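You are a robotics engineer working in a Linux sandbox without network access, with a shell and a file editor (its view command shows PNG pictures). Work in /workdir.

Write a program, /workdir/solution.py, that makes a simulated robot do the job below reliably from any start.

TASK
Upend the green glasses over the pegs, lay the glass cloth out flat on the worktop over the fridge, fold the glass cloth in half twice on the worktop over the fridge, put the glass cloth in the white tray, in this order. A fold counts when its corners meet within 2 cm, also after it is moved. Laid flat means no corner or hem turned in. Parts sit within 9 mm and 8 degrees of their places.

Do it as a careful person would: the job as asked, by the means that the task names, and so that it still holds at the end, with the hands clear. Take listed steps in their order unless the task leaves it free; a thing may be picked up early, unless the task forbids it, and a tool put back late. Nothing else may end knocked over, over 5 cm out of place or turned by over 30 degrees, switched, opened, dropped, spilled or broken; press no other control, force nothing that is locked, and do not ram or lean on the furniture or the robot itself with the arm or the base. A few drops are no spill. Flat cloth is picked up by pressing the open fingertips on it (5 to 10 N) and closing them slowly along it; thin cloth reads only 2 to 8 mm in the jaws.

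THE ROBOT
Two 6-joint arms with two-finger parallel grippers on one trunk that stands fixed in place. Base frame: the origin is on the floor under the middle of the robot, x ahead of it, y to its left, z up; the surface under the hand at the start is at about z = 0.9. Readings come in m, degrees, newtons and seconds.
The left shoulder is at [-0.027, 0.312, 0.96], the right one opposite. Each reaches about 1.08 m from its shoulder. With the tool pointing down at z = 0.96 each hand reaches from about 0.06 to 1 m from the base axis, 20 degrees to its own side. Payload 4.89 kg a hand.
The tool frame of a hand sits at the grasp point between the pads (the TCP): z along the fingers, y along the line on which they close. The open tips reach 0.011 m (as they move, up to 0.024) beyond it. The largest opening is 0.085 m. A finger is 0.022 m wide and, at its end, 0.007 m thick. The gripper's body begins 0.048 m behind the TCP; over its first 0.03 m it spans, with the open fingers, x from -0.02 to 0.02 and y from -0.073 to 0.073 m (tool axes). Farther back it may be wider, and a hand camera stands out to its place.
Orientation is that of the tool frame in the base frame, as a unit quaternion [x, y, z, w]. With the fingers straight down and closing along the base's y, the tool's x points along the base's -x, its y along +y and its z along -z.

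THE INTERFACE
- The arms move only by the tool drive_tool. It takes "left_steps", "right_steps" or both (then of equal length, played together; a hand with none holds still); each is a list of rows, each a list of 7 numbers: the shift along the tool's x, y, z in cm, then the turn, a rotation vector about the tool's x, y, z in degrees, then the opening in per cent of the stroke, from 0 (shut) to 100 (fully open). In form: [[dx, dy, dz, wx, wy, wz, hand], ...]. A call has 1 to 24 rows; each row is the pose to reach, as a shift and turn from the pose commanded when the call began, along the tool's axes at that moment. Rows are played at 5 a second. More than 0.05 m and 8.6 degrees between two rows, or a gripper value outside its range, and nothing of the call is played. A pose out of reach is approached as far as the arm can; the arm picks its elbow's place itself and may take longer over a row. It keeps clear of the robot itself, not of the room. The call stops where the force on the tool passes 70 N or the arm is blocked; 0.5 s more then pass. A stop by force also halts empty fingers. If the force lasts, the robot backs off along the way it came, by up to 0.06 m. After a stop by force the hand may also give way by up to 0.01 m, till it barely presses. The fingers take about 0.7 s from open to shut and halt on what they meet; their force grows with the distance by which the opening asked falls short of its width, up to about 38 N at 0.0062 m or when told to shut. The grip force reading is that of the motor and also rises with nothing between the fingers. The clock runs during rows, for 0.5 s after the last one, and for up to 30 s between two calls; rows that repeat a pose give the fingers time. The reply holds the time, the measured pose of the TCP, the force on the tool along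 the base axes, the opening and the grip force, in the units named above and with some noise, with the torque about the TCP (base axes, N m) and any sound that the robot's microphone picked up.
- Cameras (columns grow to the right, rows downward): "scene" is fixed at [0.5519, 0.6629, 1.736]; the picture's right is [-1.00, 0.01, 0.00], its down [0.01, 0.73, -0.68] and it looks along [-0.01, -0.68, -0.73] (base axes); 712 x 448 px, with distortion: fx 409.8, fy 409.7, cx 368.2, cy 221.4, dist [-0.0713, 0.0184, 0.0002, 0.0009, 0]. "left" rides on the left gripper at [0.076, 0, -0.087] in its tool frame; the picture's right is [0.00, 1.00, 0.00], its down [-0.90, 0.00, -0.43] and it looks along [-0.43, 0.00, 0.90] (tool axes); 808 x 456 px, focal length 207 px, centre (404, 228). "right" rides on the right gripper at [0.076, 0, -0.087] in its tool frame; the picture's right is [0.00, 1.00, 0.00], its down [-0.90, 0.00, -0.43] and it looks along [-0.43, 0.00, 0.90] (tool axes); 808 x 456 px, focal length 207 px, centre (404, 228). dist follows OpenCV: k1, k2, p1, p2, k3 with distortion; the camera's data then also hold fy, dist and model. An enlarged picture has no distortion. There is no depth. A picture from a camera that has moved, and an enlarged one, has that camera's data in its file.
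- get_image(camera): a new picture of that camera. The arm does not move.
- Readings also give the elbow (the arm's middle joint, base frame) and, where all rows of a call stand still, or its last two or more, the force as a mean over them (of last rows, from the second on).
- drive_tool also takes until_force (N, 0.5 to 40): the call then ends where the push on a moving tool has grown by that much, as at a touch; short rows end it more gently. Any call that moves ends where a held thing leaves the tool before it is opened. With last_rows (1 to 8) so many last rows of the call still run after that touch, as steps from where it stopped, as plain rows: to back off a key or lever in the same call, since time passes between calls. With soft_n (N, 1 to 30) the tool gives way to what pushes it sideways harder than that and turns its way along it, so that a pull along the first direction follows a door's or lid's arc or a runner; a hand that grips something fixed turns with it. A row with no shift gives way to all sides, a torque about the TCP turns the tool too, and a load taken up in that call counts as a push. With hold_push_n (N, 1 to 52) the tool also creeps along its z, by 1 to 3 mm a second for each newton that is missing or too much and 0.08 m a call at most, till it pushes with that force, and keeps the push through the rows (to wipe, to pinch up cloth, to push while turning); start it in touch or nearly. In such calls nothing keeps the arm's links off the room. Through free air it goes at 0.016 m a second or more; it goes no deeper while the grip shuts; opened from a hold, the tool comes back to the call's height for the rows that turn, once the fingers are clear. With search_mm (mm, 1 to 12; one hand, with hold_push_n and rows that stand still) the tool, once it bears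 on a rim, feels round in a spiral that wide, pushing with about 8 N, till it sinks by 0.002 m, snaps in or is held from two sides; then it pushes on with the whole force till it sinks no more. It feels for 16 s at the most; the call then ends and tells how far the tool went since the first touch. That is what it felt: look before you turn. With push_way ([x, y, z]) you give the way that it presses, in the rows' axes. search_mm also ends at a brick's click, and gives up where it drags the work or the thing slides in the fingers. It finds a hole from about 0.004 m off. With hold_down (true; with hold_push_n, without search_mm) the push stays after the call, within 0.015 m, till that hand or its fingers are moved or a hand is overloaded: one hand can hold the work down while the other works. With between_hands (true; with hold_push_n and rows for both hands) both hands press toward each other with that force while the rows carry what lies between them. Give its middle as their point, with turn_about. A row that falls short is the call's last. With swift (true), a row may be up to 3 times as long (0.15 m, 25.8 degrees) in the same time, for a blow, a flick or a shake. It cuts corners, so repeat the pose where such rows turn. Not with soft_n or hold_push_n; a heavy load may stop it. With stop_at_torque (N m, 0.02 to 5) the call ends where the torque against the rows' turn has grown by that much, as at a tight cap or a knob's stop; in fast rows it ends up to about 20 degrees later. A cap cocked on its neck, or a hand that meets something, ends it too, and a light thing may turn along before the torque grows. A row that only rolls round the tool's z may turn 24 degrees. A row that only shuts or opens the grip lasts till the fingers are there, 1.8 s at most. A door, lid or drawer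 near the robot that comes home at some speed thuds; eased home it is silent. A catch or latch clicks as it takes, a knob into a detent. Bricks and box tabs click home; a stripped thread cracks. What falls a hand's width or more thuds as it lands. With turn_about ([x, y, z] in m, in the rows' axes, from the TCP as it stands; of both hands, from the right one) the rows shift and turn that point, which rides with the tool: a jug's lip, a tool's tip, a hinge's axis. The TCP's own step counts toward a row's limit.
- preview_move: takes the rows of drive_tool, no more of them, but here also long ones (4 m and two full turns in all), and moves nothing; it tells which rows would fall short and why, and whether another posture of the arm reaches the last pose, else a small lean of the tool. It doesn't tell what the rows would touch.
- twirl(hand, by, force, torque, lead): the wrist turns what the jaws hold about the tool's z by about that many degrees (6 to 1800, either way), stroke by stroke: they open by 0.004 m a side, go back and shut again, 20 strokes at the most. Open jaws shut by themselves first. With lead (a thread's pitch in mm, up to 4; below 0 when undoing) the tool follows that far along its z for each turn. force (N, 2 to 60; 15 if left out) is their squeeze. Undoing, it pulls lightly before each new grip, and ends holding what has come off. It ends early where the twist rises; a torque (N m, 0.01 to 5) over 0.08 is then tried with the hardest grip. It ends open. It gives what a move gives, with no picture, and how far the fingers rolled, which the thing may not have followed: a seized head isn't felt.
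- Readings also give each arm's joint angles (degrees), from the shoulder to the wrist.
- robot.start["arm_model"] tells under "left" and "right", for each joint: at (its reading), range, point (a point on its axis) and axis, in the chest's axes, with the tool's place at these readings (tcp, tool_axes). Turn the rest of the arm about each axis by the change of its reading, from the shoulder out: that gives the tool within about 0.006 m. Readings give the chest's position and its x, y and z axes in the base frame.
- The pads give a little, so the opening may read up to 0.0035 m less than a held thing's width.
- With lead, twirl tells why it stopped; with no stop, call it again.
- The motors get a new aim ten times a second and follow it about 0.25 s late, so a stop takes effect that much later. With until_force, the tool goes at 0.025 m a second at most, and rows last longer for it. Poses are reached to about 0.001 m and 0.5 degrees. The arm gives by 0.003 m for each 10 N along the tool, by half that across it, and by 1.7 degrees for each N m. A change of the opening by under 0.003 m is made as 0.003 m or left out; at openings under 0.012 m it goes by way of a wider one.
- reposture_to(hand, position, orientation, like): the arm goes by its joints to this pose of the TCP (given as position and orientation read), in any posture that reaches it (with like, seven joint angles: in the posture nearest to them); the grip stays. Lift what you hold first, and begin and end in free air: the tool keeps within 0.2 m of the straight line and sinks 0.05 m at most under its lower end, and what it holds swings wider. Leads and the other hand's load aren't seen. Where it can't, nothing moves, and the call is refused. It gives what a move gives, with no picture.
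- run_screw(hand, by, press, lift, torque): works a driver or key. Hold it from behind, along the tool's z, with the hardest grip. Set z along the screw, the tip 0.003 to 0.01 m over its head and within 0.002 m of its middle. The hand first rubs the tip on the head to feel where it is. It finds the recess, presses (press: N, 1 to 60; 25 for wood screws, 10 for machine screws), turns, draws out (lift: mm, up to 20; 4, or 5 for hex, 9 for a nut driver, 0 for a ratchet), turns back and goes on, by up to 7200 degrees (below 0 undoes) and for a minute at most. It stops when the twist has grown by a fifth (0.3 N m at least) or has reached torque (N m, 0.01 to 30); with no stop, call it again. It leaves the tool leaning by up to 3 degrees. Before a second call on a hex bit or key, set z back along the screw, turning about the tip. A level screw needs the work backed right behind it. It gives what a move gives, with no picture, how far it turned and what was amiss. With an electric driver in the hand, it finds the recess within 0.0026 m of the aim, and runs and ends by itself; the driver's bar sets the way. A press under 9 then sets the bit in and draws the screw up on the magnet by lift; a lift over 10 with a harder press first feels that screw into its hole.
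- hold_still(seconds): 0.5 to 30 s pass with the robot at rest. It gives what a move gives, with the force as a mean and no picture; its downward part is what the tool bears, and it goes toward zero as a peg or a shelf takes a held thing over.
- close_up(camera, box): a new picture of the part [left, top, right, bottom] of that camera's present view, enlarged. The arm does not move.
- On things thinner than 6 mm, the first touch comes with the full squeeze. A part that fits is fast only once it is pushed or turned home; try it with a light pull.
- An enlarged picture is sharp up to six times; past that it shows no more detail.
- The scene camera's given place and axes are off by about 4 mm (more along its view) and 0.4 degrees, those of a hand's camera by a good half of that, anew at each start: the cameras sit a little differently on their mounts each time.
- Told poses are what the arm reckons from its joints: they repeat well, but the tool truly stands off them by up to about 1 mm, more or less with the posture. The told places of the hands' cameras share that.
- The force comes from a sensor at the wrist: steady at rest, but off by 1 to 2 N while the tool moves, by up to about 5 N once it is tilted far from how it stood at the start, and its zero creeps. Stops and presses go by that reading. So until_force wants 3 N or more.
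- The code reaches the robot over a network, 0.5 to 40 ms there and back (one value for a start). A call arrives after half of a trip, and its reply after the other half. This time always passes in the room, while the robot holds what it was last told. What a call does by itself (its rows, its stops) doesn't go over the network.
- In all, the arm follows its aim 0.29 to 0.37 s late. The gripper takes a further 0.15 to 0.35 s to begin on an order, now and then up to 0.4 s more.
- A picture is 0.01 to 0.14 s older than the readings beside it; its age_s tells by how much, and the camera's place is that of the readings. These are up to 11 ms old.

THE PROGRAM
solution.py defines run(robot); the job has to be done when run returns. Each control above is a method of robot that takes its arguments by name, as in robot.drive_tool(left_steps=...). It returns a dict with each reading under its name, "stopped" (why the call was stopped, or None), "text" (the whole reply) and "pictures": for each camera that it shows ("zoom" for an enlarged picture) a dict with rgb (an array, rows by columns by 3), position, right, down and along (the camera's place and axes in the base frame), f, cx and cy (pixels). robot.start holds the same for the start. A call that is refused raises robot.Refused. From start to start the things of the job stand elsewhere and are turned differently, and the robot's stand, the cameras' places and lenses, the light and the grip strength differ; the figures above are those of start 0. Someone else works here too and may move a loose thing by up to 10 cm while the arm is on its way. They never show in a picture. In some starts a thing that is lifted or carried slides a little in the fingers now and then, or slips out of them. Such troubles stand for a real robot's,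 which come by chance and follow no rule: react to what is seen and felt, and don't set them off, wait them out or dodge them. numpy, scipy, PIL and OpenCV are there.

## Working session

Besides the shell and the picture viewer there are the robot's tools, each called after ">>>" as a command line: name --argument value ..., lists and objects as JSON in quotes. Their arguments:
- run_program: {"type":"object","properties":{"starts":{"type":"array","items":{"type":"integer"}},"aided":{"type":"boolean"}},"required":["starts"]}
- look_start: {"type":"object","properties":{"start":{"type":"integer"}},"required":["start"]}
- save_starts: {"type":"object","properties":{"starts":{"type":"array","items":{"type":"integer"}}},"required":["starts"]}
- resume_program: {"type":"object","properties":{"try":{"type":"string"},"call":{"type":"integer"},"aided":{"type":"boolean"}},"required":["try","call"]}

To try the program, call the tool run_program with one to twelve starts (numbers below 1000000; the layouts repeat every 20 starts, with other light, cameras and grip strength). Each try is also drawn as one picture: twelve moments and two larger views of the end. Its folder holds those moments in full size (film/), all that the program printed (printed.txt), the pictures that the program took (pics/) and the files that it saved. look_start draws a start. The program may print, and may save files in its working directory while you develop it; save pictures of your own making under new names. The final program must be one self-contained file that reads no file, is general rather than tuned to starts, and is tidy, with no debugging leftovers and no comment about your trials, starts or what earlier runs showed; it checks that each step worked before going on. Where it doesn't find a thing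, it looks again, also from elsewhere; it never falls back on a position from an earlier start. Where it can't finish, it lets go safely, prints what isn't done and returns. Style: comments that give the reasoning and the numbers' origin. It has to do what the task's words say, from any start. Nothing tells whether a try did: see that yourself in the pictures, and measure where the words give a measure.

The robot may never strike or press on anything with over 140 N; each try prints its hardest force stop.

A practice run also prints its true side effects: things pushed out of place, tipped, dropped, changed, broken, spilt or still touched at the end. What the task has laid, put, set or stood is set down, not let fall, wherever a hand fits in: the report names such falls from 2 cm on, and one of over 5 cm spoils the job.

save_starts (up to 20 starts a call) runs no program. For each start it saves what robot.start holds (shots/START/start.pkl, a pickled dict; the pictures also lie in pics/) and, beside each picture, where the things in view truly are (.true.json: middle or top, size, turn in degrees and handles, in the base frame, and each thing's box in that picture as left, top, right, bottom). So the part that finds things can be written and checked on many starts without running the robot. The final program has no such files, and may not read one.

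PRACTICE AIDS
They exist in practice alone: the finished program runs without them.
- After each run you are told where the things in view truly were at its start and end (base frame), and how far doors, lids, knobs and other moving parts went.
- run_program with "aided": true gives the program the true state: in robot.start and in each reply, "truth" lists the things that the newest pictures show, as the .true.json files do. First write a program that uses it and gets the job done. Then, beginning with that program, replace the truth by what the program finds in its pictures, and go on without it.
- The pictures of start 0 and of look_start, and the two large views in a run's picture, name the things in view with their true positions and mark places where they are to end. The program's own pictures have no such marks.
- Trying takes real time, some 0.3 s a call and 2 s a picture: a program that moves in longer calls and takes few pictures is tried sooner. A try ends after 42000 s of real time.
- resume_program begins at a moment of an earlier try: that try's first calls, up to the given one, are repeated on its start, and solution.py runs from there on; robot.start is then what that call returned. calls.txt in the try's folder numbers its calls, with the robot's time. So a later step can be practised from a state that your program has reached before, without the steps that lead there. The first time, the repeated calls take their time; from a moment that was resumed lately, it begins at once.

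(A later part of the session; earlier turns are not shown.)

```bash
cd /workdir && ls && wc -l src/*.py && cat src/a_core.py
```

```text
__pycache__
ed.py
exp
final.sh
gl.py
lg.sh
m.sh
mk.sh
mont.py
pics
runs
sh.sh
shots
show.sh
solution.py
src
src_037
src_041
src_045
src_050
src_051
src_053
src_054
src_055
src_056
start0
t_a.py
t_c.py
t_corner.py
t_dry.py
t_dry2.py
t_dry3.py
t_dry4.py
t_dry5.py
t_f.py
t_f2.py
t_free.py
t_g.py
t_g2.py
t_gl.py
t_hand.py
t_ik.py
t_ik2.py
t_j.py
t_j2.py
t_j3.py
t_j4.py
t_j5.py
t_j6.py
t_j7.py
t_j8.py
t_j9.py
t_k.py
t_k2.py
t_k3.py
t_k4.py
t_k5.py
t_l.py
t_m.py
t_o.py
t_p2.py
t_pair.py
t_pics.py
t_plan.py
t_r.py
t_r2.py
t_s.py
t_sh.py
t_sl.py
t_sp.py
t_tab.py
t_tip.py
t_tray.py
t_two.py
t_v.py
t_w.py
t_w2.py
t_w3.py
t_w4.py
t_w5.py
t_w6.py
t_w7.py
t_x1.py
t_x2.py
t_x3.py
t_x4.py
t_x5.py
t_x6.py
t_y1.py
t_y2.py
t_y3.py
t_y4.py
t_y5.py
t_y6.py
t_y7.py
tools.py
v
  374 src/a_core.py
   79 src/b_room.py
  409 src/c_sight.py
  280 src/d_glass.py
  661 src/e_cloth.py
   18 src/f_run.py
 1821 total
"""Upend the glasses over the pegs; lay the cloth flat, fold it twice and put it in the tray.

Everything is found in the hand cameras' pictures. Lengths are in metres, angles in degrees, places in the base frame.
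"""
import contextlib
import functools
import itertools
import math

import cv2
import numpy as np
from scipy import ndimage, optimize
from scipy.spatial.transform import Rotation

SIDES = ("left", "right")
X, Y, Z = np.eye(3)
STROKE = 0.085
RING = np.array([(math.cos(a), math.sin(a)) for a in np.radians(np.arange(0, 360, 10))])


class Trouble(Exception):
    """A step that did not work."""


def unit(v):
    v = np.asarray(v, float)
    return v / (np.linalg.norm(v) + 1e-12)


def norm(v):
    return float(np.linalg.norm(v))


def at(xy, z):
    return np.array([xy[0], xy[1], z], float)


def heading(degrees):
    return np.array([math.cos(math.radians(degrees)), math.sin(math.radians(degrees)), 0.0])


def bearing(v):
    return math.degrees(math.atan2(v[1], v[0]))


def wrapped(degrees):
    return (degrees + 180) % 360 - 180


def spin(axis, degrees):
    return Rotation.from_rotvec(unit(axis) * math.radians(degrees)).as_matrix()


def down(yaw=0.0, lean=0.0):
    """Tool axes with the fingers down, their tips leaning by `lean` toward the heading `yaw`.

    The jaws close level and across that heading; the camera is on the side away from it.
    """
    return spin(Z, yaw) @ spin(Y, -lean) @ np.diag([-1.0, 1.0, -1.0])


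def turned(R, v):
    return np.einsum("...ij,...j->...i", R, v)


class Pose:
    """A place p and axes R (columns x, y, z), or a stack of them."""

    def __init__(self, p, R):
        self.p, self.R = np.array(p, float), np.array(R, float)

    def __matmul__(self, other):
        return Pose(self.p + turned(self.R, other.p), self.R @ other.R)

    def __getitem__(self, index):
        return Pose(self.p[index], self.R[index])

    def inverse(self):
        return Pose(-self.R.T @ self.p, self.R.T)

    def shifted(self, by):
        return Pose(self.p + by, self.R)

    def back(self, by):
        return Pose(self.p - by * self.R[..., 2], self.R)

    def turn_to(self, other):
        return Rotation.from_matrix(np.swapaxes(self.R, -1, -2) @ other.R).as_rotvec()

    def toward(self, other, share):
        turn = Rotation.from_rotvec(self.turn_to(other) * share).as_matrix()
        return Pose(self.p + share * (other.p - self.p), self.R @ turn)


def stack(poses):
    return Pose([pose.p for pose in poses], [pose.R for pose in poses])


def tip(opening):
    """How far the fingertips reach beyond the TCP: they swing on 57 mm links, 11 mm open, 24 mm shut."""
    return math.sqrt(0.057 ** 2 - (opening / 2 - 0.0055) ** 2) - 0.0324


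def fingertips_at(place, R, opening=0.0):
    """The pose of the TCP that puts the middle between the fingertips there."""
    return Pose(place - tip(opening) * R[:, 2], R)


def hand_balls(opening):
    """Balls (x, y, z, radius; tool axes) that cover a hand, after its outline in the other hand's camera."""
    end, half = tip(opening), opening / 2
    balls = [(0, 0, z, 0.042) for z in (-0.125, -0.16, -0.2, -0.24, -0.27)]          # body and wrist
    balls += [(0.083, 0, -0.1, 0.022), (0.055, 0, -0.113, 0.012)]                     # camera on its stalk
    for s in (-1, 1):
        balls += [(x, s * (half + 0.0065), end - z, 0.0075) for x in (-0.0045, 0.0045)
                  for z in (0.006, 0.016, 0.026, 0.036)]                              # finger
        balls += [(x, s * (half + 0.003), end - 0.046, 0.01) for x in (-0.01, 0.01)]  # inner link
        knuckle, root = np.array([0, s * (half + 0.02), end - 0.05]), np.array([0, s * 0.06, end - 0.093])
        balls += [(*(knuckle + t * (root - knuckle)), 0.014) for t in (0, 0.33, 0.67, 1)]
        balls += [(0, s * 0.015, -0.068, 0.024), (0, s * 0.02, -0.09, 0.025)]         # palm
        balls += [(-0.043, s * 0.006, -0.097, 0.019)]                                 # box at the back
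    return np.array(balls)


class Arm:
    """Kinematics of one arm, from the model that the robot tells; all of it works on stacks."""

    def __init__(self, model, chest):
        self.used = [i for i, axis in enumerate(model["axis"]) if norm(axis) > 0.5]
        self.zero = np.radians(model["at"])[self.used]
        self.limits = np.radians(model["range"])[self.used]
        self.axes = np.array([unit(chest.R @ model["axis"][i]) for i in self.used])
        self.points = np.array([chest.p + chest.R @ model["point"][i] for i in self.used])
        tool_axes = Rotation.from_matrix(np.array(model["tool_axes"]).T).as_matrix()
        self.tool = chest @ Pose(model["tcp"], tool_axes)

    def forward(self, q):
        """The tool's pose, and each joint's point and axis, at the joint angles q (n by 6)."""
        link = Pose(np.zeros((len(q), 3)), np.tile(np.eye(3), (len(q), 1, 1)))
        points, axes = [], []
        for point, axis, angle in zip(self.points, self.axes, (q - self.zero).T):
            points.append(link.p + link.R @ point)
            axes.append(link.R @ axis)
            R = link.R @ Rotation.from_rotvec(angle[:, None] * axis).as_matrix()
            link = Pose(points[-1] - R @ point, R)
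        return link @ self.tool, np.stack(points, 1), np.stack(axes, 1)

    def solve(self, pose, q):
        """Joint angles for the poses, by Newton's method from the nearby angles q, and which are sound.

        Sound means reached, 8 degrees inside the joints' ranges, and 15 degrees off the straight
        elbow and the straight wrist, where the arm would have to whip round.
        """
        for _ in range(12):
            tool, points, axes = self.forward(q)
            error = np.c_[pose.p - tool.p, turned(tool.R, tool.turn_to(pose))]
            reached = np.abs(error).max(1) < 5e-4
            if reached.all():
                break
            Jt = np.concatenate([np.cross(axes, tool.p[:, None] - points), axes], 2)
            step = turned(Jt, np.linalg.solve(np.swapaxes(Jt, 1, 2) @ Jt + 1e-5 * np.eye(6), error[..., None])[..., 0])
            q = q + step * np.minimum(1.0, 0.4 / (np.abs(step).max(1, keepdims=True) + 1e-9))
        inside = np.minimum(q - self.limits[:, 0], self.limits[:, 1] - q).min(1) > math.radians(8)
        bent = (q[:, 2] > math.radians(15)) & (np.abs(np.sin(q[:, 4])) > math.sin(math.radians(15)))
        return q, reached & inside & bent

    def balls(self, q, opening):
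        """Middles (n by m by 3) and radii of balls that cover the hand, the wrist and the forearm."""
        tool, points, _ = self.forward(q)
        hand = hand_balls(opening)
        elbow, wrist, side_wrist = points[:, 2], points[:, 3], points[:, 4]
        arm = [elbow + t * (wrist - elbow) for t in (0, 0.33, 0.67, 1)] + [(wrist + side_wrist) / 2, side_wrist]
        middles = tool.p[:, None] + np.einsum("nij,mj->nmi", tool.R, hand[:, :3])
        return np.concatenate([middles, np.stack(arm, 1)], 1), np.r_[hand[:, 3], 0.075, 0.05, 0.05, 0.06, 0.055, 0.06]

    def trace(self, legs, q, opening, steps=6):
        """Follow straight legs from the angles q: whether each way is sound, its end angles and its balls."""
        count = len(legs[-1].p)
        q = np.tile(q, (count, 1)) if q.ndim == 1 else q
        here, sound, swept = self.forward(q)[0], np.ones(count, bool), []
        for goal in legs:
            for share in np.arange(1, steps + 1) / steps:
                q, good = self.solve(here.toward(goal, share), q)
                sound &= good
                swept.append(self.balls(q, opening))
            here = goal
        return sound, q, (np.concatenate([m for m, _ in swept], 1), np.concatenate([r for _, r in swept]))


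class Picture:
    """A picture with its camera: from the room to pixels and back."""

    def __init__(self, data):
        self.rgb = np.ascontiguousarray(data["rgb"])
        self.p = np.array(data["position"], float)
        self.R = np.array([unit(data[k]) for k in ("right", "down", "along")]).T
        self.K = np.array([[data["f"], 0, data["cx"]], [0, data.get("fy", data["f"]), data["cy"]], [0, 0, 1.0]])
        self.dist = np.array(data.get("dist", np.zeros(5)), float)
        self.hidden = np.zeros(self.rgb.shape[:2], bool)

    def tones(self):
        """Brightness, yellowness and redness as logarithms, so that shadows leave the last two alone."""
        red, green, blue = np.log(cv2.GaussianBlur(self.rgb.astype(np.float32), (0, 0), 0.8) + 4).transpose(2, 0, 1)
        return green, green - blue, red - green

    def hide(self, middles, radii):
        """Mark what lies behind these balls."""
        mask = self.hidden.astype(np.uint8)
        for middle, radius in zip(middles, radii):
            ray = middle - self.p
            side = unit(np.cross(ray, self.R[:, 0]))
            rim = middle + radius * (RING[:, :1] * side + RING[:, 1:] * unit(np.cross(ray, side)))
            if ((rim - self.p) @ self.R[:, 2]).min() > 0.005:
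                cv2.fillConvexPoly(mask, np.round(self.pixels(rim)).astype(np.int32), 1)
        self.hidden = mask > 0

    def pixels(self, points):
        c = (np.asarray(points, float) - self.p) @ self.R
        depth = np.maximum(c[..., 2], 1e-3)
        x, y = c[..., 0] / depth, c[..., 1] / depth
        if self.dist.any():
            k1, k2, p1, p2, k3 = self.dist[:5]
            r2 = np.minimum(x * x + y * y, 2.0)
            k = 1 + r2 * (k1 + r2 * (k2 + r2 * k3))
            x, y = x * k + 2 * p1 * x * y + p2 * (r2 + 2 * x * x), y * k + p1 * (r2 + 2 * y * y) + 2 * p2 * x * y
        return np.stack([x * self.K[0, 0] + self.K[0, 2], y * self.K[1, 1] + self.K[1, 2]], -1)

    def sample(self, image, xy, z):
        """A picture-sized image at a raster of places on the level z; NaN where they are not seen."""
        pixels = self.pixels(np.concatenate([xy, np.full(xy.shape[:2] + (1,), z)], -1)).astype(np.float32)
        image = np.where(self.hidden, np.nan, image).astype(np.float32)
        return cv2.remap(image, pixels[..., 0], pixels[..., 1], cv2.INTER_LINEAR, borderValue=np.nan)

    def rays(self, pixels):
        flat = cv2.undistortPoints(np.asarray(pixels, float).reshape(-1, 1, 2), self.K, self.dist).reshape(-1, 2)
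        return np.c_[flat, np.ones(len(flat))] @ self.R.T

    def on_level(self, pixels, z):
        rays = self.rays(pixels)
        return self.p + rays * ((z - self.p[2]) / rays[:, 2:])


class Body:
    """The robot's controls in terms of poses in the base frame."""

    def __init__(self, robot):
        self.robot = robot
        self.last = robot.start
        chest = Pose(robot.start["chest position"], np.array(robot.start["chest axes"]).T)
        self.arms = {s: Arm(robot.start["arm_model"][s], chest) for s in SIDES}
        self.aim = {s: self.pose(s) for s in SIDES}
        self.opening = {s: min(STROKE, self.width(s)) for s in SIDES}

    def pose(self, side):
        return Pose(self.last[side + "_position"], Rotation.from_quat(self.last[side + "_orientation"]).as_matrix())

    def fingertips(self, side):
        return self.pose(side).back(-tip(min(STROKE, self.width(side)))).p

    def joints(self, side):
        return np.radians(self.last[side + "_joint angles"])[self.arms[side].used]

    def width(self, side):
        return self.last[side + "_width"]

    def force(self, side):
        return np.array(self.last[side + "_contact_force"])

    def note(self, reply):
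        self.last = {**self.last, **reply}
        return reply

    def rows(self, side, track):
        origin = self.aim[side]
        return [[*map(float, 100 * origin.R.T @ (pose.p - origin.p)), *map(float, np.degrees(origin.turn_to(pose))),
                 float(np.clip(100 * opening / STROKE, 0, 100))] for pose, opening in track]

    def play(self, tracks, **options):
        """Play rows of (pose, opening) for one or both hands; tells why it stopped, or None."""
        count = max(len(t) for t in tracks.values())
        for first in range(0, count, 24):
            rows, ends = {}, {}
            for side, track in tracks.items():
                part = [track[min(i, len(track) - 1)] for i in range(first, min(first + 24, count))]
                rows[side + "_steps"], ends[side] = self.rows(side, part), part[-1]
            try:
                stopped = self.note(self.robot.drive_tool(**rows, **options))["stopped"]
            except self.robot.Refused as refusal:
                return "refused: %s" % refusal
            for side, (pose, opening) in ends.items():
                now = self.pose(side)
                # A loaded arm gives by a few millimetres; more than this means that it fell short.
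                short = norm(now.p - pose.p) > 0.012 or norm(now.turn_to(pose)) > math.radians(4)
                if short and not options:
                    stopped = stopped or "the %s hand fell short" % side
                self.opening[side] = opening
                self.aim[side] = now if stopped or options else pose
            if stopped:
                return stopped
        return None

    def tracks(self, ways, step=0.04, turn=7.5, settle=1):
        """Rows along straight legs through the given poses, the hands keeping pace leg by leg."""
        tracks = {s: [] for s in ways}
        here = {s: self.aim[s] for s in ways}
        for leg in range(max(len(w) for w in ways.values())):
            goal = {s: w[min(leg, len(w) - 1)] for s, w in ways.items()}
            n = max(max(norm(goal[s].p - here[s].p) / step, math.degrees(norm(here[s].turn_to(goal[s]))) / turn)
                    for s in ways)
            n = max(1, math.ceil(n))
            for s in ways:
                tracks[s] += [(here[s].toward(goal[s], (i + 1) / n), self.opening[s]) for i in range(n)]
            here = goal
        return {s: t + t[-1:] * settle for s, t in tracks.items()}

    def go(self, step=0.04, turn=7.5, **ways):
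        """A move that has to run to its end. It goes on when something drops from a hand: the caller checks its hold."""
        tracks = self.tracks({s: w if isinstance(w, list) else [w] for s, w in ways.items()}, step, turn)
        for _ in range(3):
            stopped = self.play(tracks)
            if not stopped:
                return
            if "left the tool" not in stopped:
                break
            off = [[norm(pose.p - self.aim[s].p) + 0.3 * norm(pose.turn_to(self.aim[s])) for pose, _ in track]
                   for s, track in tracks.items()]
            tracks = {s: track[np.sum(off, 0).argmin():] for s, track in tracks.items()}
        raise Trouble(stopped)

    def in_reach(self, ways, opening):
        """The robot's own verdict on these ways; it also knows how near it lets its arms come to each other."""
        rows = {side + "_steps": self.rows(side, [(pose, opening) for pose in way]) for side, way in ways.items()}
        try:
            return "every row is in reach" in self.robot.preview_move(**rows)["text"]
        except self.robot.Refused:
            return False

    def room(self, ways, opening, posts):
        """The least gap between the arms, and from them to the walls and posts, on these ways; -1 if out of reach."""
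        count, swept = max(map(len, ways.values())), []
        for side in SIDES:
            way = ways.get(side, [self.aim[side]])
            legs = [stack([way[min(i, len(way) - 1)]]) for i in range(count)]
            sound, _, (middles, radii) = self.arms[side].trace(legs, self.joints(side), opening, steps=4)
            if not sound[0]:
                return -1.0
            swept.append((middles.reshape(4 * count, -1, 3), radii.reshape(4 * count, -1)))
        (left, left_radii), (right, right_radii) = swept
        between = np.linalg.norm(left[:, :, None] - right[:, None], axis=-1) - left_radii[..., None] - right_radii[:, None]
        return min([between.min()] + [wall_gap(balls).min() for balls in swept]
                   + [post_gap(balls, np.array(post), post[2]).min() for balls in swept for post in posts])

    def jaws(self, rows=3, **openings):
        return self.play({s: [(self.aim[s], w)] * rows for s, w in openings.items()})

    def look(self, side, box=None):
        """A picture from a hand's camera, enlarged if a box is given, with the hands masked out."""
        if box is None:
            data = self.note(self.robot.get_image(camera=side))["pictures"][side]
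        else:
            data = self.note(self.robot.close_up(camera=side, box=[int(v) for v in box]))["pictures"]["zoom"]
        picture = Picture(data)
        for hand_side in SIDES:
            hand, balls = self.pose(hand_side), hand_balls(min(STROKE, self.width(hand_side)))
            picture.hide(hand.p + balls[:, :3] @ hand.R.T, balls[:, 3] + 0.006)
        return picture

    def look_at(self, side, xy):
        """A picture enlarged four times round a place on the worktop."""
        whole = self.look(side)
        half = np.array(whole.rgb.shape[1::-1]) / 8
        middle = np.clip(whole.pixels(at(xy, TABLE)), half, 7 * half)
        return self.look(side, [*(middle - half), *(middle + half)])
```

```bash
cd /workdir && cat src/b_room.py src/f_run.py && cat exp/e41.py exp/dev.py final.sh m.sh
```

```text
# The fixed kitchen, measured in the hand cameras' pictures.
TABLE = 0.9
FRONT_EDGE, BACK_WALL, SIDE_WALL = 0.298, 1.08, -0.60

# The things' sizes, measured the same way.
GLASS_RADIUS, RIM_RADIUS, GLASS_HEIGHT = 0.024, 0.0232, 0.14
BOARD_TOP, PEG_TOP, TRAY_TOP = TABLE + 0.016, TABLE + 0.095, TABLE + 0.03
BOARD, TRAY = (0.36, 0.08, BOARD_TOP, TABLE), (0.265, 0.2, TRAY_TOP, TABLE + 0.007)
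PEG_STEPS = 0.07 * np.arange(-2, 3)

# 17 mm below a glass's end the pads lie on it in full and the links above them still clear it.
GRIP_DEPTH = 0.017
# At this height a held glass clears the glasses on the pegs by 2 cm.
CARRY = BOARD_TOP + 2 * GLASS_HEIGHT - GRIP_DEPTH + 0.02
HUB = np.array([0.55, -0.15, CARRY])
TAKE_OPENING, LEAVE_OPENING = 0.074, 0.06


def wall_gap(balls):
    """For each way, the least gap between its balls and the two walls."""
    middles, radii = balls
    return (np.minimum(middles[..., 1] - SIDE_WALL, BACK_WALL - middles[..., 0]) - radii).min(-1)


def post_gap(balls, xy, top, radius=GLASS_RADIUS):
    """For each way, the least gap between its balls and an upright cylinder on the worktop."""
    middles, radii = balls
    aside = np.maximum(np.linalg.norm(middles[..., :2] - xy[:2], axis=-1) - radius, 0)
    return (np.hypot(aside, np.maximum(middles[..., 2] - top, 0)) - radii).min(-1)


LEANS = 0, 15, 25, 35, 43, 50


class Approaches:
    """All the ways in which the right hand can come down on the top end of an upright glass."""

    def __init__(self, arm, hub_joints, xy, top, opening, leans):
        self.angles = np.array([(yaw, lean) for lean in leans for yaw in range(-150, 151, 10)], float)
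        hubs = stack([Pose(HUB, down(0, lean)) for _, lean in self.angles])
        over = stack([Pose(at(xy, CARRY), down(*angles)) for angles in self.angles])
        on = over.shifted((top - GRIP_DEPTH - CARRY) * Z)
        sound, q, swept = arm.trace([hubs, over, on], hub_joints, opening, steps=3)
        self.balls = arm.balls(q, opening)
        self.room = np.where(sound, wall_gap(swept), -1.0)
        self.gaps = {}

    def best(self, posts):
        """(merit, gap, yaw, lean) of the best way among the posts (x, y, top)."""
        for post in posts:
            if post not in self.gaps:
                self.gaps[post] = post_gap(self.balls, np.array(post), post[2])
        gap = np.min([self.room] + [self.gaps[post] for post in posts], axis=0)
        # A gap of 3 cm is ample; among ample ways the least twisted one wins.
        merit = -np.exp(-np.clip(gap, -0.1, 0.03) / 0.008) - np.abs(self.angles) @ [2e-4, 4e-4]
        i = int(np.argmax(merit))
        return merit[i], gap[i], *self.angles[i]


def plan_order(takes, puts, standing, pegs, others):
    """Which glass to take next and which peg to put it on, so that all later steps keep room too.

    takes and puts hold the Approaches for the posts in standing and pegs; others are there throughout.
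    """
    @functools.cache
    def search(glasses, free):
        if not glasses or not free:
            return 0.0, None
        filled = [pegs[j] for j in range(len(pegs)) if j not in free] + others
        options = []
        for i in glasses:
            posts = [standing[k] for k in glasses - {i}] + filled
            take = takes[i].best(posts)[0]
            options += [(take + puts[j].best(posts)[0] + search(glasses - {i}, free - {j})[0], (i, j)) for j in free]
        return max(options)

    return search(frozenset(range(len(standing))), frozenset(range(len(pegs))))[1]




def run(robot):
    body = Body(robot)
    glasses, cloth = GlassWork(body), None
    try:
        glasses.upend_all()
        cloth = ClothWork(body, find_tray([Picture(robot.start["pictures"]["right"])]), glasses.upended())
        cloth.finish()
        print("Done: the glasses are on the pegs and the folded cloth is in the tray.")
    except Trouble as trouble:
        # A glass has been put back where its step failed; cloth may still be in the fingers.
        if cloth is not None:
            with contextlib.suppress(Trouble):
                cloth.put_down()
                cloth.withdraw()
        steps = ["upending the glasses", "laying the cloth flat and folding it", "the second fold", "putting the cloth in the tray"]
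        print("Stopped, as %s. Not done: %s." % (trouble, "; ".join(steps[0 if cloth is None else cloth.layers.bit_length():])))
whole=run
def run(robot):
    n=start_number(robot); VARIANT.update(turns=22,extra=(.002,.008,.014)[n%3])
    old=ClothWork.finish
    def finish(self):
        print('== flat')
        try: old(self)
        except Exception as e:
            say('TROUBLE',repr(e)[:100],round(self.body.last['time'])); print(traceback.format_exc()[-900:]); print(self.body.last['text'][:300]); dev(self.body,'trouble'); raise
    ClothWork.finish=finish
    whole(robot)


import pickle
np.set_printoptions(precision=3, suppress=True, linewidth=200)
def mm(p): return '('+','.join(f'{v*1000:.0f}' for v in p)+')'
def things(r):
    T=r.get('truth',[]); return T['things'] if isinstance(T,dict) else T
def dev(b,n='',crops=()):
    for s in crops: b.look(s,[264,160,544,318])
    if 'truth' in b.last: b.note(b.robot.get_image(camera='scene'))
    t=[t for t in things(b.last) if t['name']=='glass cloth']
    print(f"{b.last['time']:.0f} {n}",*[f"{s[0].upper()}{mm(b.fingertips(s)-TABLE*Z)}w{b.width(s)*1000:.1f}" for s in SIDES],*(['T',t[0]['lies_open'],*[mm(np.array(c)-TABLE*Z) for c in t[0]['own_corners']],gaps(t[0]['own_corners'])] if t else []))
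def gaps(C):
    C=np.array(C); d=lambda i,j: round(1000*norm(C[i]-C[j]))
    return f"G {d(0,3)} {d(1,2)} all {max(d(i,j) for i in range(4) for j in range(i))}" if max(d(0,3),d(1,2))<100 else f"D {d(0,2)} {d(1,3)}"
def peek(b,S,which=range(4)):
    for e in [S.ends[i] for i in which]:
        s='left' if e.p[1]>.04 else 'right'; u,v=S.pictures[SIDES.index(s)].pixels(at(e.p+.025*e.inward,TABLE))*500/808+SURVEY_BOXES[s][:2]
        u,v=np.clip(u,70,738),np.clip(v,40,416); b.look(s,[u-68,v-38,u+68,v+38])
def dev_sheet(b,S):
    print('   S',round(S.area/.44/.32,3),mm(S.sides),*[f"{mm(c.p)}{c.heading:.0f}{'L' if c.long_first else 'S'}{c.free*1000:.0f}" for c in S.corners]); dev(b,'survey')
def resumed(robot):
    if 'arm_model' not in robot.start:
        s=pickle.load(open('/workdir/shots/0/start.pkl','rb'))
        robot.start={**s,**robot.hold_still(seconds=0.5)}
    b=Body(robot); b.note(robot.get_image(camera='scene')); return b
class FakeTray:
    middle=np.array([.454,-.483]); yaw=-1
    def covers(s,xy,m): return (np.abs(xy[...,0]-.454)<.1325+m)&(np.abs(xy[...,1]+.483)<.1+m)
POSTS0=[(.817,-.118,1.056),(.838,-.186,1.056),(.862,-.252,1.056)]
import json,builtins
LOG=open('log.txt','w'); _tr=open('truth.jsonl','w')
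def print(*a): builtins.print(*a,file=LOG,flush=True)
def say(*a): builtins.print(*a,flush=True); print(*a)
def dev_glass(b,n):
    T=things(b.last); _tr.write(json.dumps(dict(n=n,t=b.last['time'],things=[t for t in T if 'juice' in t['name'] or 'peg' in t['name'] or t['name']=='white tray'],L=[b.pose('left').p.tolist(),b.pose('left').R.tolist(),b.width('left')],R=[b.pose('right').p.tolist(),b.pose('right').R.tolist(),b.width('right')]))+'\n'); _tr.flush()
    s='left' if n=='rolled' else 'right'; P=b.pose(s)
    G=sorted([t for t in T if 'juice' in t['name']],key=lambda t:norm(np.array(t['centre'])-P.p))
    print(f"{b.last['time']:.0f} {n} w {b.width('left')*1000:.0f} {b.width('right')*1000:.0f}",*([mm(P.R.T@(np.array(G[0]['centre'])-P.p)),'tilt',G[0]['tilt']] if G and n!='survey' else []))

import os,re
def start_number(robot):
    m=re.search(r'start(\d+)',os.getcwd()+' '+os.path.realpath('log.txt'))
    if m: return int(m.group(1))
    b=[t for t in things(robot.start) if t['name']=='peg board'][0]['centre']
    B=[[t for c in ('scene','right') for t in json.load(open(f'/workdir/shots/{s}/pics/000_{c}.true.json'))['things'] if t['name']=='peg board'][0]['centre'] for s in range(20)]
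    return int(np.linalg.norm(np.array(B)-b,axis=1).argmin())
import traceback
#!/bin/bash
cd /workdir; cat src/*.py | grep -v '# dev$' | sed 's/except Trouble as trouble:  # quiet/except Trouble:/' > solution.py; python -m pyflakes solution.py 2>/dev/null; grep -n 'VARIANT\|dev(' solution.py; wc -l solution.py
#!/bin/bash
cd /workdir; ./mk.sh exp/dev.py "$@"
```

```bash
cd /workdir && cp -r src src_057 && cat src/c_sight.py
```

```text
class Map:
    """A level patch of the room as a raster: rows run along x, columns along y."""

    def __init__(self, xs, ys, cell=0.001):
        self.origin, self.cell = np.array([xs[0], ys[0]], float), cell
        self.xy = np.stack(np.meshgrid(np.arange(*xs, cell), np.arange(*ys, cell), indexing="ij"), -1)

    @classmethod
    def around(cls, xy, half, cell=0.001):
        return cls((xy[0] - half, xy[0] + half), (xy[1] - half, xy[1] + half), cell)

    def places(self, cells):
        return self.origin + self.cell * np.asarray(cells, float)

    def disc(self, radius):
        size = 2 * round(radius / self.cell) + 1
        return cv2.getStructuringElement(cv2.MORPH_ELLIPSE, (size, size))


# The wood's grain reads up to 0.3 in paleness, the cloth in the shade 0.55.
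CLOTH_LIKE = 0.44
SAMPLES = Map((FRONT_EDGE + 0.02, 0.98), (-0.56, 0.38), 0.005).xy


def against_wood(picture):
    """How much yellower and how much redder than the bare worktop each pixel is, whatever the light's colour."""
    yellow, red = [picture.sample(tone, SAMPLES, TABLE) for tone in picture.tones[1:]]
    # The wood is the reddest large surface; the cloth may cover more than half of what is seen.
    wood = red >= np.nanpercentile(red, 65) if np.isfinite(red).any() else np.ones(red.shape, bool)
    return picture.tones[1] - np.median(yellow[wood]), picture.tones[2] - np.median(red[wood])


def paleness(picture):
    """0 on the wood and about 1 on the cloth and the tray, which are 0.25 less yellow."""
    return against_wood(picture)[0] / -0.25


def clothness(picture):
    """Paleness without the lamps' sheen, which adds white to the wood's yellow where the cloth covers it up."""
    pale, light = paleness(picture), np.exp(2.2 * picture.tones[0])
    seen = picture.sample(pale, SAMPLES, TABLE)
    white = np.median(seen[seen > 0.75]) if (seen > 0.75).any() else 1.0
    yellow = (light * (1 - np.exp(2.2 * 0.25 * (pale - white)))).astype(np.float32)
    # The sheen is up to 0.1 rad across; round it the wood shows how much yellow the light gives there.
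    window = np.ones((int(0.2 * picture.K[0, 0]) | 1,) * 2, np.uint8)
    wood = np.maximum(cv2.dilate(cv2.GaussianBlur(yellow, (0, 0), 3), window), 0.3 * light)
    return np.where(yellow > 0.55 * wood, 0, pale)


def greenness(picture):
    """0 on the wood, the cloth and the wall; 1 where green glass adds 0.2 of yellow over red."""
    yellow, red = against_wood(picture)
    return (yellow - red) / 0.2


class Box:
    """Where a box-shaped thing stands. `size` is its length, its width and the levels of its top and its widest part's foot."""

    def __init__(self, size, x, y, yaw):
        self.size, self.middle, self.yaw = size, np.array([x, y], float), yaw
        self.axes = np.array([heading(yaw)[:2], heading(yaw + 90)[:2]])

    def covers(self, xy, margin):
        return (np.abs((xy - self.middle) @ self.axes.T) < np.array(self.size[:2]) / 2 + margin).all(-1)

    def peg(self, index):
        return self.middle + PEG_STEPS[index] * self.axes[0]

    def contrast(self, views):
        """The mean step across its outline in the views (picture, image that is 1 on the thing), side by side."""
        steps = []
        for axis, sign in itertools.product((0, 1), (1, -1)):
            out, half = sign * self.axes[axis], self.size[axis] / 2
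            edge = self.middle + half * out + np.linspace(-0.42, 0.42, 24)[:, None] * self.size[1 - axis] * self.axes[1 - axis]
            probes = edge + np.array([-0.005, -0.003, -0.001, 0.001, 0.003, 0.005])[:, None, None] * out
            for picture, image in views:
                faces_camera = (picture.p[:2] - self.middle) @ out > half
                seen = picture.sample(image, probes, self.size[3 if faces_camera else 2])
                steps.append(np.nan_to_num(seen[:3].mean(0) - seen[3:].mean(0)).mean())
        return float(np.mean(steps))


def find_box(views, size, area, yaws, known):
    """The box whose outline stands out best. One that is `known` stays unless another place fits clearly better."""
    with np.errstate(invalid="ignore"):
        layers = np.array([picture.sample(image, area.xy, size[2]) for picture, image in views])
        plan = np.nan_to_num(np.nansum(layers - 0.5, 0) / np.isfinite(layers).sum(0)).astype(np.float32)
    patch, options = Map.around((0, 0), 0.2, area.cell).xy + area.cell / 2, []
    for yaw in yaws:
        inner, outline, outer = [Box(size, 0, 0, yaw).covers(patch, margin) for margin in (-0.016, 0, 0.016)]
        fit = cv2.filter2D(plan, -1, (2.0 * outline - inner - outer).astype(np.float32), borderType=cv2.BORDER_CONSTANT)
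        options.append((fit.max(), *area.places(np.unravel_index(fit.argmax(), fit.shape)), yaw))
    start = np.array(max(options)[1:])
    best = optimize.minimize(lambda place: -Box(size, *place).contrast(views), start, method="Nelder-Mead",
                             options={"initial_simplex": start + np.eye(4, 3) * (0.004, 0.004, 1.5), "maxfev": 120})
    found = Box(size, *best.x)
    if known is not None and (-best.fun < max(0.2, 2 * known.contrast(views)) or norm(found.middle - known.middle) < 0.012):
        return known
    return found if -best.fun > 0.1 else None


def find_board(pictures, known=None):
    """The peg board is 0.09 yellower than the worktop; what lies behind glass tells nothing."""
    views = []
    for picture in pictures:
        yellow, red = against_wood(picture)
        views.append((picture, np.where(red < -0.1, np.nan, np.clip(yellow / 0.09, 0, 1))))
    return find_box(views, BOARD, Map((0.55, 1.06), (-0.6, 0.15), 0.004), range(-130, -49, 4), known)


def find_tray(pictures, known=None):
    views = [(picture, np.clip(paleness(picture), 0, 1)) for picture in pictures]
    return find_box(views, TRAY, Map((FRONT_EDGE, 0.85), (SIDE_WALL, -0.15), 0.004), range(-32, 33, 4), known)


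def rims(picture, area):
    """How well a glass's rim fits at each place: a thin dark ring, 0.14 m over the worktop."""
    dark = np.minimum(cv2.morphologyEx(picture.tones[0], cv2.MORPH_BLACKHAT, np.ones((7, 7), np.uint8)) / 0.12, 1)
    dark = np.nan_to_num(picture.sample(dark, area.xy, TABLE + GLASS_HEIGHT))
    # The camera's place is only known to a few millimetres, which makes the ring up to 1 mm larger or smaller.
    on = [ring_mean(dark, radius - 0.0007, radius + 0.0007) for radius in RIM_RADIUS + np.arange(-0.0015, 0.0016, 0.0005)]
    return np.max(on, 0) - (ring_mean(dark, 0.016, 0.0195) + ring_mean(dark, 0.027, 0.03)) / 2


def ring_mean(plan, inner, outer):
    """The mean over a ring round each place of a millimetre raster."""
    radius = np.hypot(*np.mgrid[-30:31, -30:31]) / 1000
    ring = ((radius >= inner) & (radius < outer)).astype(np.float32)
    return cv2.filter2D(plan, -1, ring / ring.sum(), borderType=cv2.BORDER_CONSTANT)


def find_glasses(pictures, board):
    """Where glasses stand off the board: rims with green inside."""
    area, found = Map((0.4, 0.9), (SIDE_WALL, 0.15)), []
    for picture in pictures:
        fit = rims(picture, area)
        green = np.nan_to_num(picture.sample(np.clip(greenness(picture), 0, 2), area.xy, TABLE + GLASS_HEIGHT))
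        for cell in np.argwhere((fit > 0.5) & (ring_mean(green, 0, RIM_RADIUS) > 0.4) & (fit == ndimage.maximum_filter(fit, 31))):
            if not board.covers(area.places(cell), 0.012):
                found.append((fit[tuple(cell)], area.places(cell)))
    glasses = []
    for fit, xy in sorted(found, key=lambda item: -item[0]):
        if all(norm(xy - other) > 2 * GLASS_RADIUS - 0.004 for other in glasses):
            glasses.append(xy)
    return glasses


def find_lying(pictures, posts):
    """The middle of a glass that lies on its side, and the heading of its foot; None if there is none.

    It is what all pictures show green at the level of its axis, apart from the upright glasses in `posts`.
    """
    area, level = Map((FRONT_EDGE, BACK_WALL), (SIDE_WALL, 0.4), 0.002), TABLE + GLASS_RADIUS
    upright = [at(post, z) for post in posts for z in np.arange(TABLE, post[2], 0.01)]
    for picture in pictures:
        picture.hide(upright, [GLASS_RADIUS + 0.004] * len(upright))
    green = np.fmin.reduce([picture.sample(greenness(picture), area.xy, level) for picture in pictures]) > 0.8
    green = cv2.morphologyEx(green.astype(np.uint8), cv2.MORPH_CLOSE, area.disc(0.008))
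    outline = outline_of(cv2.morphologyEx(green, cv2.MORPH_OPEN, area.disc(0.012)), area)
    if outline is None:
        return None
    middle, size, angle = cv2.minAreaRect(outline.astype(np.float32))
    print("   lying", mm(middle), mm(size))  # dev
    if not (0.11 < max(size) < 0.18 and min(size) < 0.075):
        return None
    # The thick foot makes that end the darker one.
    angle += 90 * (size[1] > size[0])
    end = np.arange(0.048, 0.068, 0.002)[:, None, None] * heading(angle)[:2] + np.arange(-0.016, 0.017, 0.002)[:, None] * heading(angle + 90)[:2]
    lighter = sum(np.nan_to_num(picture.sample(picture.tones[0], middle + end, level) - picture.sample(picture.tones[0], middle - end, level)).mean()
                  for picture in pictures)
    print("   lighter", round(lighter / len(pictures), 2))  # dev
    return np.array(middle), wrapped(angle + 180 * (lighter > 0))


def seen_bare(pictures, peg):
    """Whether the pictures show this peg, and none of them shows green glass over it."""
    greens = [picture.sample(greenness(picture), peg + 0.01 * RING[None], level)
              for picture in pictures for level in (BOARD_TOP + 0.03, PEG_TOP - 0.01)]
    return sum(np.isfinite(green).all() for green in greens) >= 2 and not any((green > 1).mean() > 0.3 for green in greens)


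def find_rim(picture, xy):
    """The middle of a rim within 12 mm of this place, or None."""
    area = Map.around(xy, 0.045)
    fit = np.where(np.linalg.norm(area.xy - xy, axis=-1) < 0.012, rims(picture, area), 0)
    return area.places(np.unravel_index(fit.argmax(), fit.shape)) if fit.max() > 0.38 else None


def outline_of(mask, area):
    """The outline of a mask's largest patch, anticlockwise from above, in metres."""
    contours = cv2.findContours(mask.astype(np.uint8), cv2.RETR_EXTERNAL, cv2.CHAIN_APPROX_NONE)[0]
    if not contours:
        return None
    points = area.places(max(contours, key=cv2.contourArea)[:, 0, ::-1])
    return points if cv2.contourArea(points.astype(np.float32), True) > 0 else points[::-1]


def line_through(points):
    along_x, along_y, x, y = cv2.fitLine(points.astype(np.float32), cv2.DIST_L1, 0, 1e-4, 1e-3).ravel()
    return np.array([x, y], float), np.array([along_x, along_y], float)


def cross(a, b):
    return a[..., 0] * b[..., 1] - a[..., 1] * b[..., 0]


class Corner:
    """A corner's tip and the heading into it; its first edge lies clockwise of the second, by `angle`.

    `free` is how far both edges run straight, which tells how much of it lies open.
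    """

    def __init__(self, tip_xy, inward, angle=90.0, long_first=None, free=0.0):
        self.p, self.heading, self.angle = np.array(tip_xy[:2], float), inward, angle
        self.long_first, self.free, self.inward = long_first, free, heading(inward)[:2]

    def edge(self, first):
        return self.heading + (-0.5 if first else 0.5) * self.angle

    def moved(self, tip_xy):
        return Corner(tip_xy, self.heading, self.angle, self.long_first, self.free)


def true_corner(outline, index, pictures):
    """The cloth's own corner at this point of its outline, or None where folds make the bend.

    The red lines are 40 mm apart. One runs along each long edge, and the first cross line lies 20 mm
    from the short edge: so the lines tell an own corner, and which of its edges is the long one.
    """
    point, reach = outline[index], np.arange(7, 36)
    lines = [line_through(outline[(index + s * reach) % len(outline)]) for s in (1, -1)]
    u, v = [way * np.sign(way @ (on - point)) for on, way in lines]
    angle = math.degrees(math.atan2(cross(u, v), u @ v))
    if not 62 < angle < 118:
        return None
    meet = lines[0][0] + u * cross(lines[1][0] - lines[0][0], v) / cross(u, v)
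    if norm(meet - point) > 0.011:
        return None
    steps = np.arange(0.006, 0.05, 0.001)
    patch = meet + steps[:, None, None] * u + steps[None, :, None] * v
    for picture in sorted(pictures, key=lambda picture: norm(picture.p[:2] - point)):
        red = picture.sample(picture.tones[2], patch, TABLE + 0.002)
        if np.isnan(red).any():
            continue
        # Along each edge: how much redder it gets about 20 mm from the corner than about 40 mm from it.
        first, second = [np.mean(band[np.abs(steps - 0.02) < 0.007].max(0) - band[np.abs(steps - 0.04) < 0.007].max(0))
                         for band in (red[:, steps < 0.034], red.T[:, steps < 0.034])]
        if first * second < 0 and min(abs(first), abs(second)) > 0.045:
            edges = [outline[(index + s * np.arange(7, 90)) % len(outline)] - meet for s in (1, -1)]
            free = min((edge @ way)[np.cumsum(np.abs(cross(edge, way)) > 0.007) == 0].max(initial=0)
                       for edge, way in zip(edges, (u, v)))
            return Corner((meet + point) / 2, bearing(u + v), angle, bool(first > 0), free)
    return None


class Sheet:
    """The cloth as it lies: its outline, the box round it, and those of its own corners that lie open."""

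    def __init__(self, outline, pictures):
        self.outline, self.pictures = outline, pictures
        self.area = cv2.contourArea(outline.astype(np.float32))
        self.share = self.area / (CLOTH_LENGTH * CLOTH_WIDTH)
        middle, _, angle = cv2.minAreaRect(outline.astype(np.float32))
        self.middle, self.yaw = np.array(middle, float), (angle + 45) % 90 - 45
        # Anticlockwise: near left, near right, far right, far left.
        self.ends = [Corner(outline[np.argmin(outline @ heading(inward)[:2])], inward)
                     for inward in self.yaw - 45 + 90 * np.arange(4)]
        self.sides = np.array([norm(self.ends[(i + 1) % 4].p - self.ends[i].p) for i in range(4)])
        self.width, self.depth = self.sides[0::2].mean(), self.sides[1::2].mean()
        self.overhangs = (outline[:, 0] < FRONT_EDGE + 0.0105).sum() > 40
        ahead, behind = np.roll(outline, -18, 0) - outline, np.roll(outline, 18, 0) - outline
        bend = np.arctan2(cross(ahead, behind), (ahead * behind).sum(1)) % (2 * math.pi)
        sharp = np.flatnonzero((bend < math.radians(130)) & (bend == ndimage.minimum_filter1d(bend, 41, mode="wrap")))
        self.corners = []
        for corner in filter(None, (true_corner(outline, i, pictures) for i in sharp)):
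            if all(norm(corner.p - known.p) > 0.02 for known in self.corners):
                self.corners.append(corner)

    def near_ends(self):
        return {side: end.p for side, end in zip(SIDES, self.ends)}

    def red_line(self, about):
        """How far behind the near hem the red line runs that is about this far from it; the pattern is off centre."""
        forward, picture = heading(self.yaw)[:2], self.pictures[0]
        ahead, aside = (self.outline - self.ends[0].p) @ forward, cross(forward, self.outline - self.middle)
        hem = self.outline[(ahead < 0.015) & (np.abs(aside) < self.width / 2 - 0.025)]
        behind = about + np.arange(-0.012, 0.012, 0.0005)
        line = reddest(behind, picture.sample(picture.tones[2], hem[:, None] + behind[:, None] * forward, TABLE + 0.003)) if len(hem) else None
        return line or about

    def spurs(self):
        """Where the outline juts out, the farthest from the middle first: these are often corners, though bunched up."""
        ahead, behind = np.roll(self.outline, -50, 0), np.roll(self.outline, 50, 0)
        inward = (ahead + behind) / 2 - self.outline
        jut = np.linalg.norm(inward, axis=1) * np.sign(cross(ahead - self.outline, behind - self.outline))
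        jut = ndimage.gaussian_filter1d(jut, 2, mode="wrap")
        peaks = np.flatnonzero((jut > 0.018) & (jut == ndimage.maximum_filter1d(jut, 81, mode="wrap")))
        spurs = [Corner(self.outline[i], bearing(inward[i]), 0.0, free=jut[i]) for i in peaks]
        return sorted(spurs, key=lambda spur: -norm(spur.p - self.middle))

    def far_hold(self):
        """The farthest place on it, within reach, where open fingers (0.1 m across) both bear on it, or nearly."""
        mask = np.zeros(WORKTOP.xy.shape[:2], np.uint8)
        cv2.fillPoly(mask, [np.round((self.outline - WORKTOP.origin) / WORKTOP.cell).astype(np.int32)[:, ::-1].copy()], 1)
        depth = ndimage.distance_transform_edt(mask) * WORKTOP.cell
        merit = np.minimum(depth, 0.06) + 0.05 * (depth - np.abs(WORKTOP.xy[..., 0] - 0.66))
        return WORKTOP.places(np.unravel_index(merit.argmax(), merit.shape))

    def slant(self):
        """By how much the far hem lies to the left of where it would be in a rectangle."""
        near, far = self.ends[0].p + self.ends[1].p, self.ends[2].p + self.ends[3].p
        return (far - near) / 2 @ unit(self.ends[0].p - self.ends[1].p + self.ends[3].p - self.ends[2].p)

    def curl(self, pictures):
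        """How much higher than the far corners a near one stands, from a left and a right picture.

        The two cameras are about as far apart as they are high, so a raised tip seems shifted by its height.
        """
        shifts = []
        for end in self.ends:
            area = Map.around(end.p + 0.02 * end.inward, 0.07)
            outlines = [pale_outline([picture], area, np.zeros(area.xy.shape[:2], bool)) for picture in pictures]
            left, right = [end.p if outline is None else outline[np.argmin(outline @ end.inward)] for outline in outlines]
            shifts.append(right[1] - left[1])
        print("   curl", mm(shifts))  # dev
        return max(shifts[:2]) - np.mean(shifts[2:])

    def is_folded(self, layers):
        """It has the size of a half or a quarter: the outline shows no layer that stands out by more than 2 cm."""
        size = np.array([CLOTH_WIDTH / 2, 2 * CLOTH_LENGTH / layers])
        return (np.abs(np.sort(self.sides) - np.repeat(size, 2) + 0.005) < 0.022).all() and 0.9 < self.area / size.prod() < 1.08

    def is_flat(self, ironings):
        """All four corners lie open, and no hem is turned in: the outline keeps to their straight joins.

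        The cameras make a flat cloth 0.92 to 0.97 of its area and up to 25 mm short; the more often it has
        been ironed without change, the likelier the fault is theirs, or a kink's that stands up.
        """
        corners = np.array([end.p for end in self.ends])
        dents = [cv2.pointPolygonTest(corners.astype(np.float32), tuple(map(float, p)), True) for p in self.outline[::5]]
        print("   dent", round(1000 * max(dents)), round(1000 * min(dents)))  # dev
        doubt = min(ironings, 7)
        full = np.sort(self.sides) > np.repeat([CLOTH_WIDTH, CLOTH_LENGTH], 2) - 0.027 - 0.001 * doubt
        return (len(self.corners) >= 4 - doubt // 6 and self.share > 0.928 - 0.003 * doubt and full.all() and max(dents) < 0.02
                and (corners > (0.325, -0.235)).all() and (corners < (0.815, 0.355)).all())


def pale_outline(pictures, area, without):
    """The largest pale patch in the first picture; the others fill its blind spots and rule out the lamp's glare."""
    views = [picture.sample(clothness(picture), area.xy, TABLE + 0.002) for picture in pictures]
    pale, possible = views[0], ~without & (area.xy[..., 0] > FRONT_EDGE + 0.009)
    for view in views[1:]:
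        possible &= cv2.dilate((~(view < CLOTH_LIKE)).astype(np.uint8), area.disc(0.004)) > 0
        pale = np.where(np.isnan(pale), view, pale)
    mask = cv2.morphologyEx(((pale > CLOTH_LIKE) & possible).astype(np.uint8), cv2.MORPH_CLOSE, area.disc(0.002))
    outline = outline_of(cv2.morphologyEx(mask, cv2.MORPH_OPEN, area.disc(0.002)), area)
    return outline if outline is not None and len(outline) > 100 else None


def cloth_in(tray, picture):
    """The folded cloth's red lines fill the tray's floor, and nothing pale lies on the wood round the rim."""
    area = Map.around(tray.middle, 0.19)
    lines = cv2.morphologyEx(np.nan_to_num(picture.sample(picture.tones[2], area.xy, TABLE + 0.014)), cv2.MORPH_TOPHAT, area.disc(0.006))
    # The lines are 40 mm apart, so that no place on the cloth is more than 20 mm from one.
    covered = cv2.morphologyEx((lines > 0.06).astype(np.uint8), cv2.MORPH_CLOSE, area.disc(0.03))[tray.covers(area.xy, -0.025)].mean()
    around = tray.covers(area.xy, 0.04) & ~tray.covers(area.xy, 0.012) & (area.xy > (FRONT_EDGE + 0.025, tray.middle[1] - 0.05)).all(-1)
    outside = (picture.sample(clothness(picture), area.xy, TRAY_TOP)[around] > CLOTH_LIKE).mean()
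    print("   in tray", round(covered, 2), round(outside, 3))  # dev
    return covered > 0.6 and outside < 0.05


def steepest_rise(places, lines):
    """Where the rows of `lines` rise most steeply, and by how much in 3 mm, going by the median of what is seen."""
    profile = np.ma.median(np.ma.masked_invalid(lines), 0).filled(np.nan)
    slope = np.nan_to_num(ndimage.gaussian_filter1d(profile, 2, order=1, mode="nearest"))
    return float(places[slope.argmax()]), 6 * slope.max()


def reddest(places, lines):
    """Where the rows of `lines` cross a red line, or None."""
    profile = np.ma.masked_invalid(lines).mean(0).filled(0)
    profile = ndimage.gaussian_filter1d(profile - np.median(profile), 3)
    return float(places[profile.argmax()]) if profile.max() > 0.03 else None


def find_overhang(picture, corner, outward, line):
    """Where a corner that juts over the worktop's edge would lie if it did not droop, and the camera's error along x.

    The worktop's edge is at a known place, which gives that error. The hem itself is hard to tell from the
    floor, so it is reckoned from the red line that runs `line` behind it. None if the edges are not seen.
    """
    xs, outs = FRONT_EDGE + np.arange(-0.03, 0.08, 0.0005), np.arange(-0.07, 0.07, 0.0005)
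    places = np.stack(np.meshgrid(xs, corner[1] + outward * outs, indexing="ij"), -1)
    yellow, red = [picture.sample(tone, places, level) for tone, level in zip(picture.tones[1:], (TABLE, TABLE + 0.003))]
    # The side hem is sought right behind the edge, or farther in where a lamp's sheen bleaches the wood.
    rises = [steepest_rise(outs, yellow[np.abs(xs - FRONT_EDGE - behind) < 0.008]) for behind in (0.016, 0.034, 0.052, 0.07)]
    side, border = max(rises, key=lambda rise: min(rise[1], 0.12))
    edge, wood = steepest_rise(xs, yellow[:, outs > min(side + 0.012, 0.06)].T)
    print("   over", round(wood, 2), round(border, 2), round(1000 * side))  # dev
    if min(wood, border) < 0.05 or abs(edge - FRONT_EDGE) > 0.012 or abs(side) > 0.045:
        return None
    hem, error = corner[0], edge - FRONT_EDGE
    if line:
        near = np.abs(xs - error - hem - line) < 0.019
        seen = reddest(xs[near], red[near][:, np.abs(outs - side + 0.026) < 0.012].T)
        hem = seen - error - line if seen else hem
    return np.array([hem, corner[1] + outward * side]), error
```

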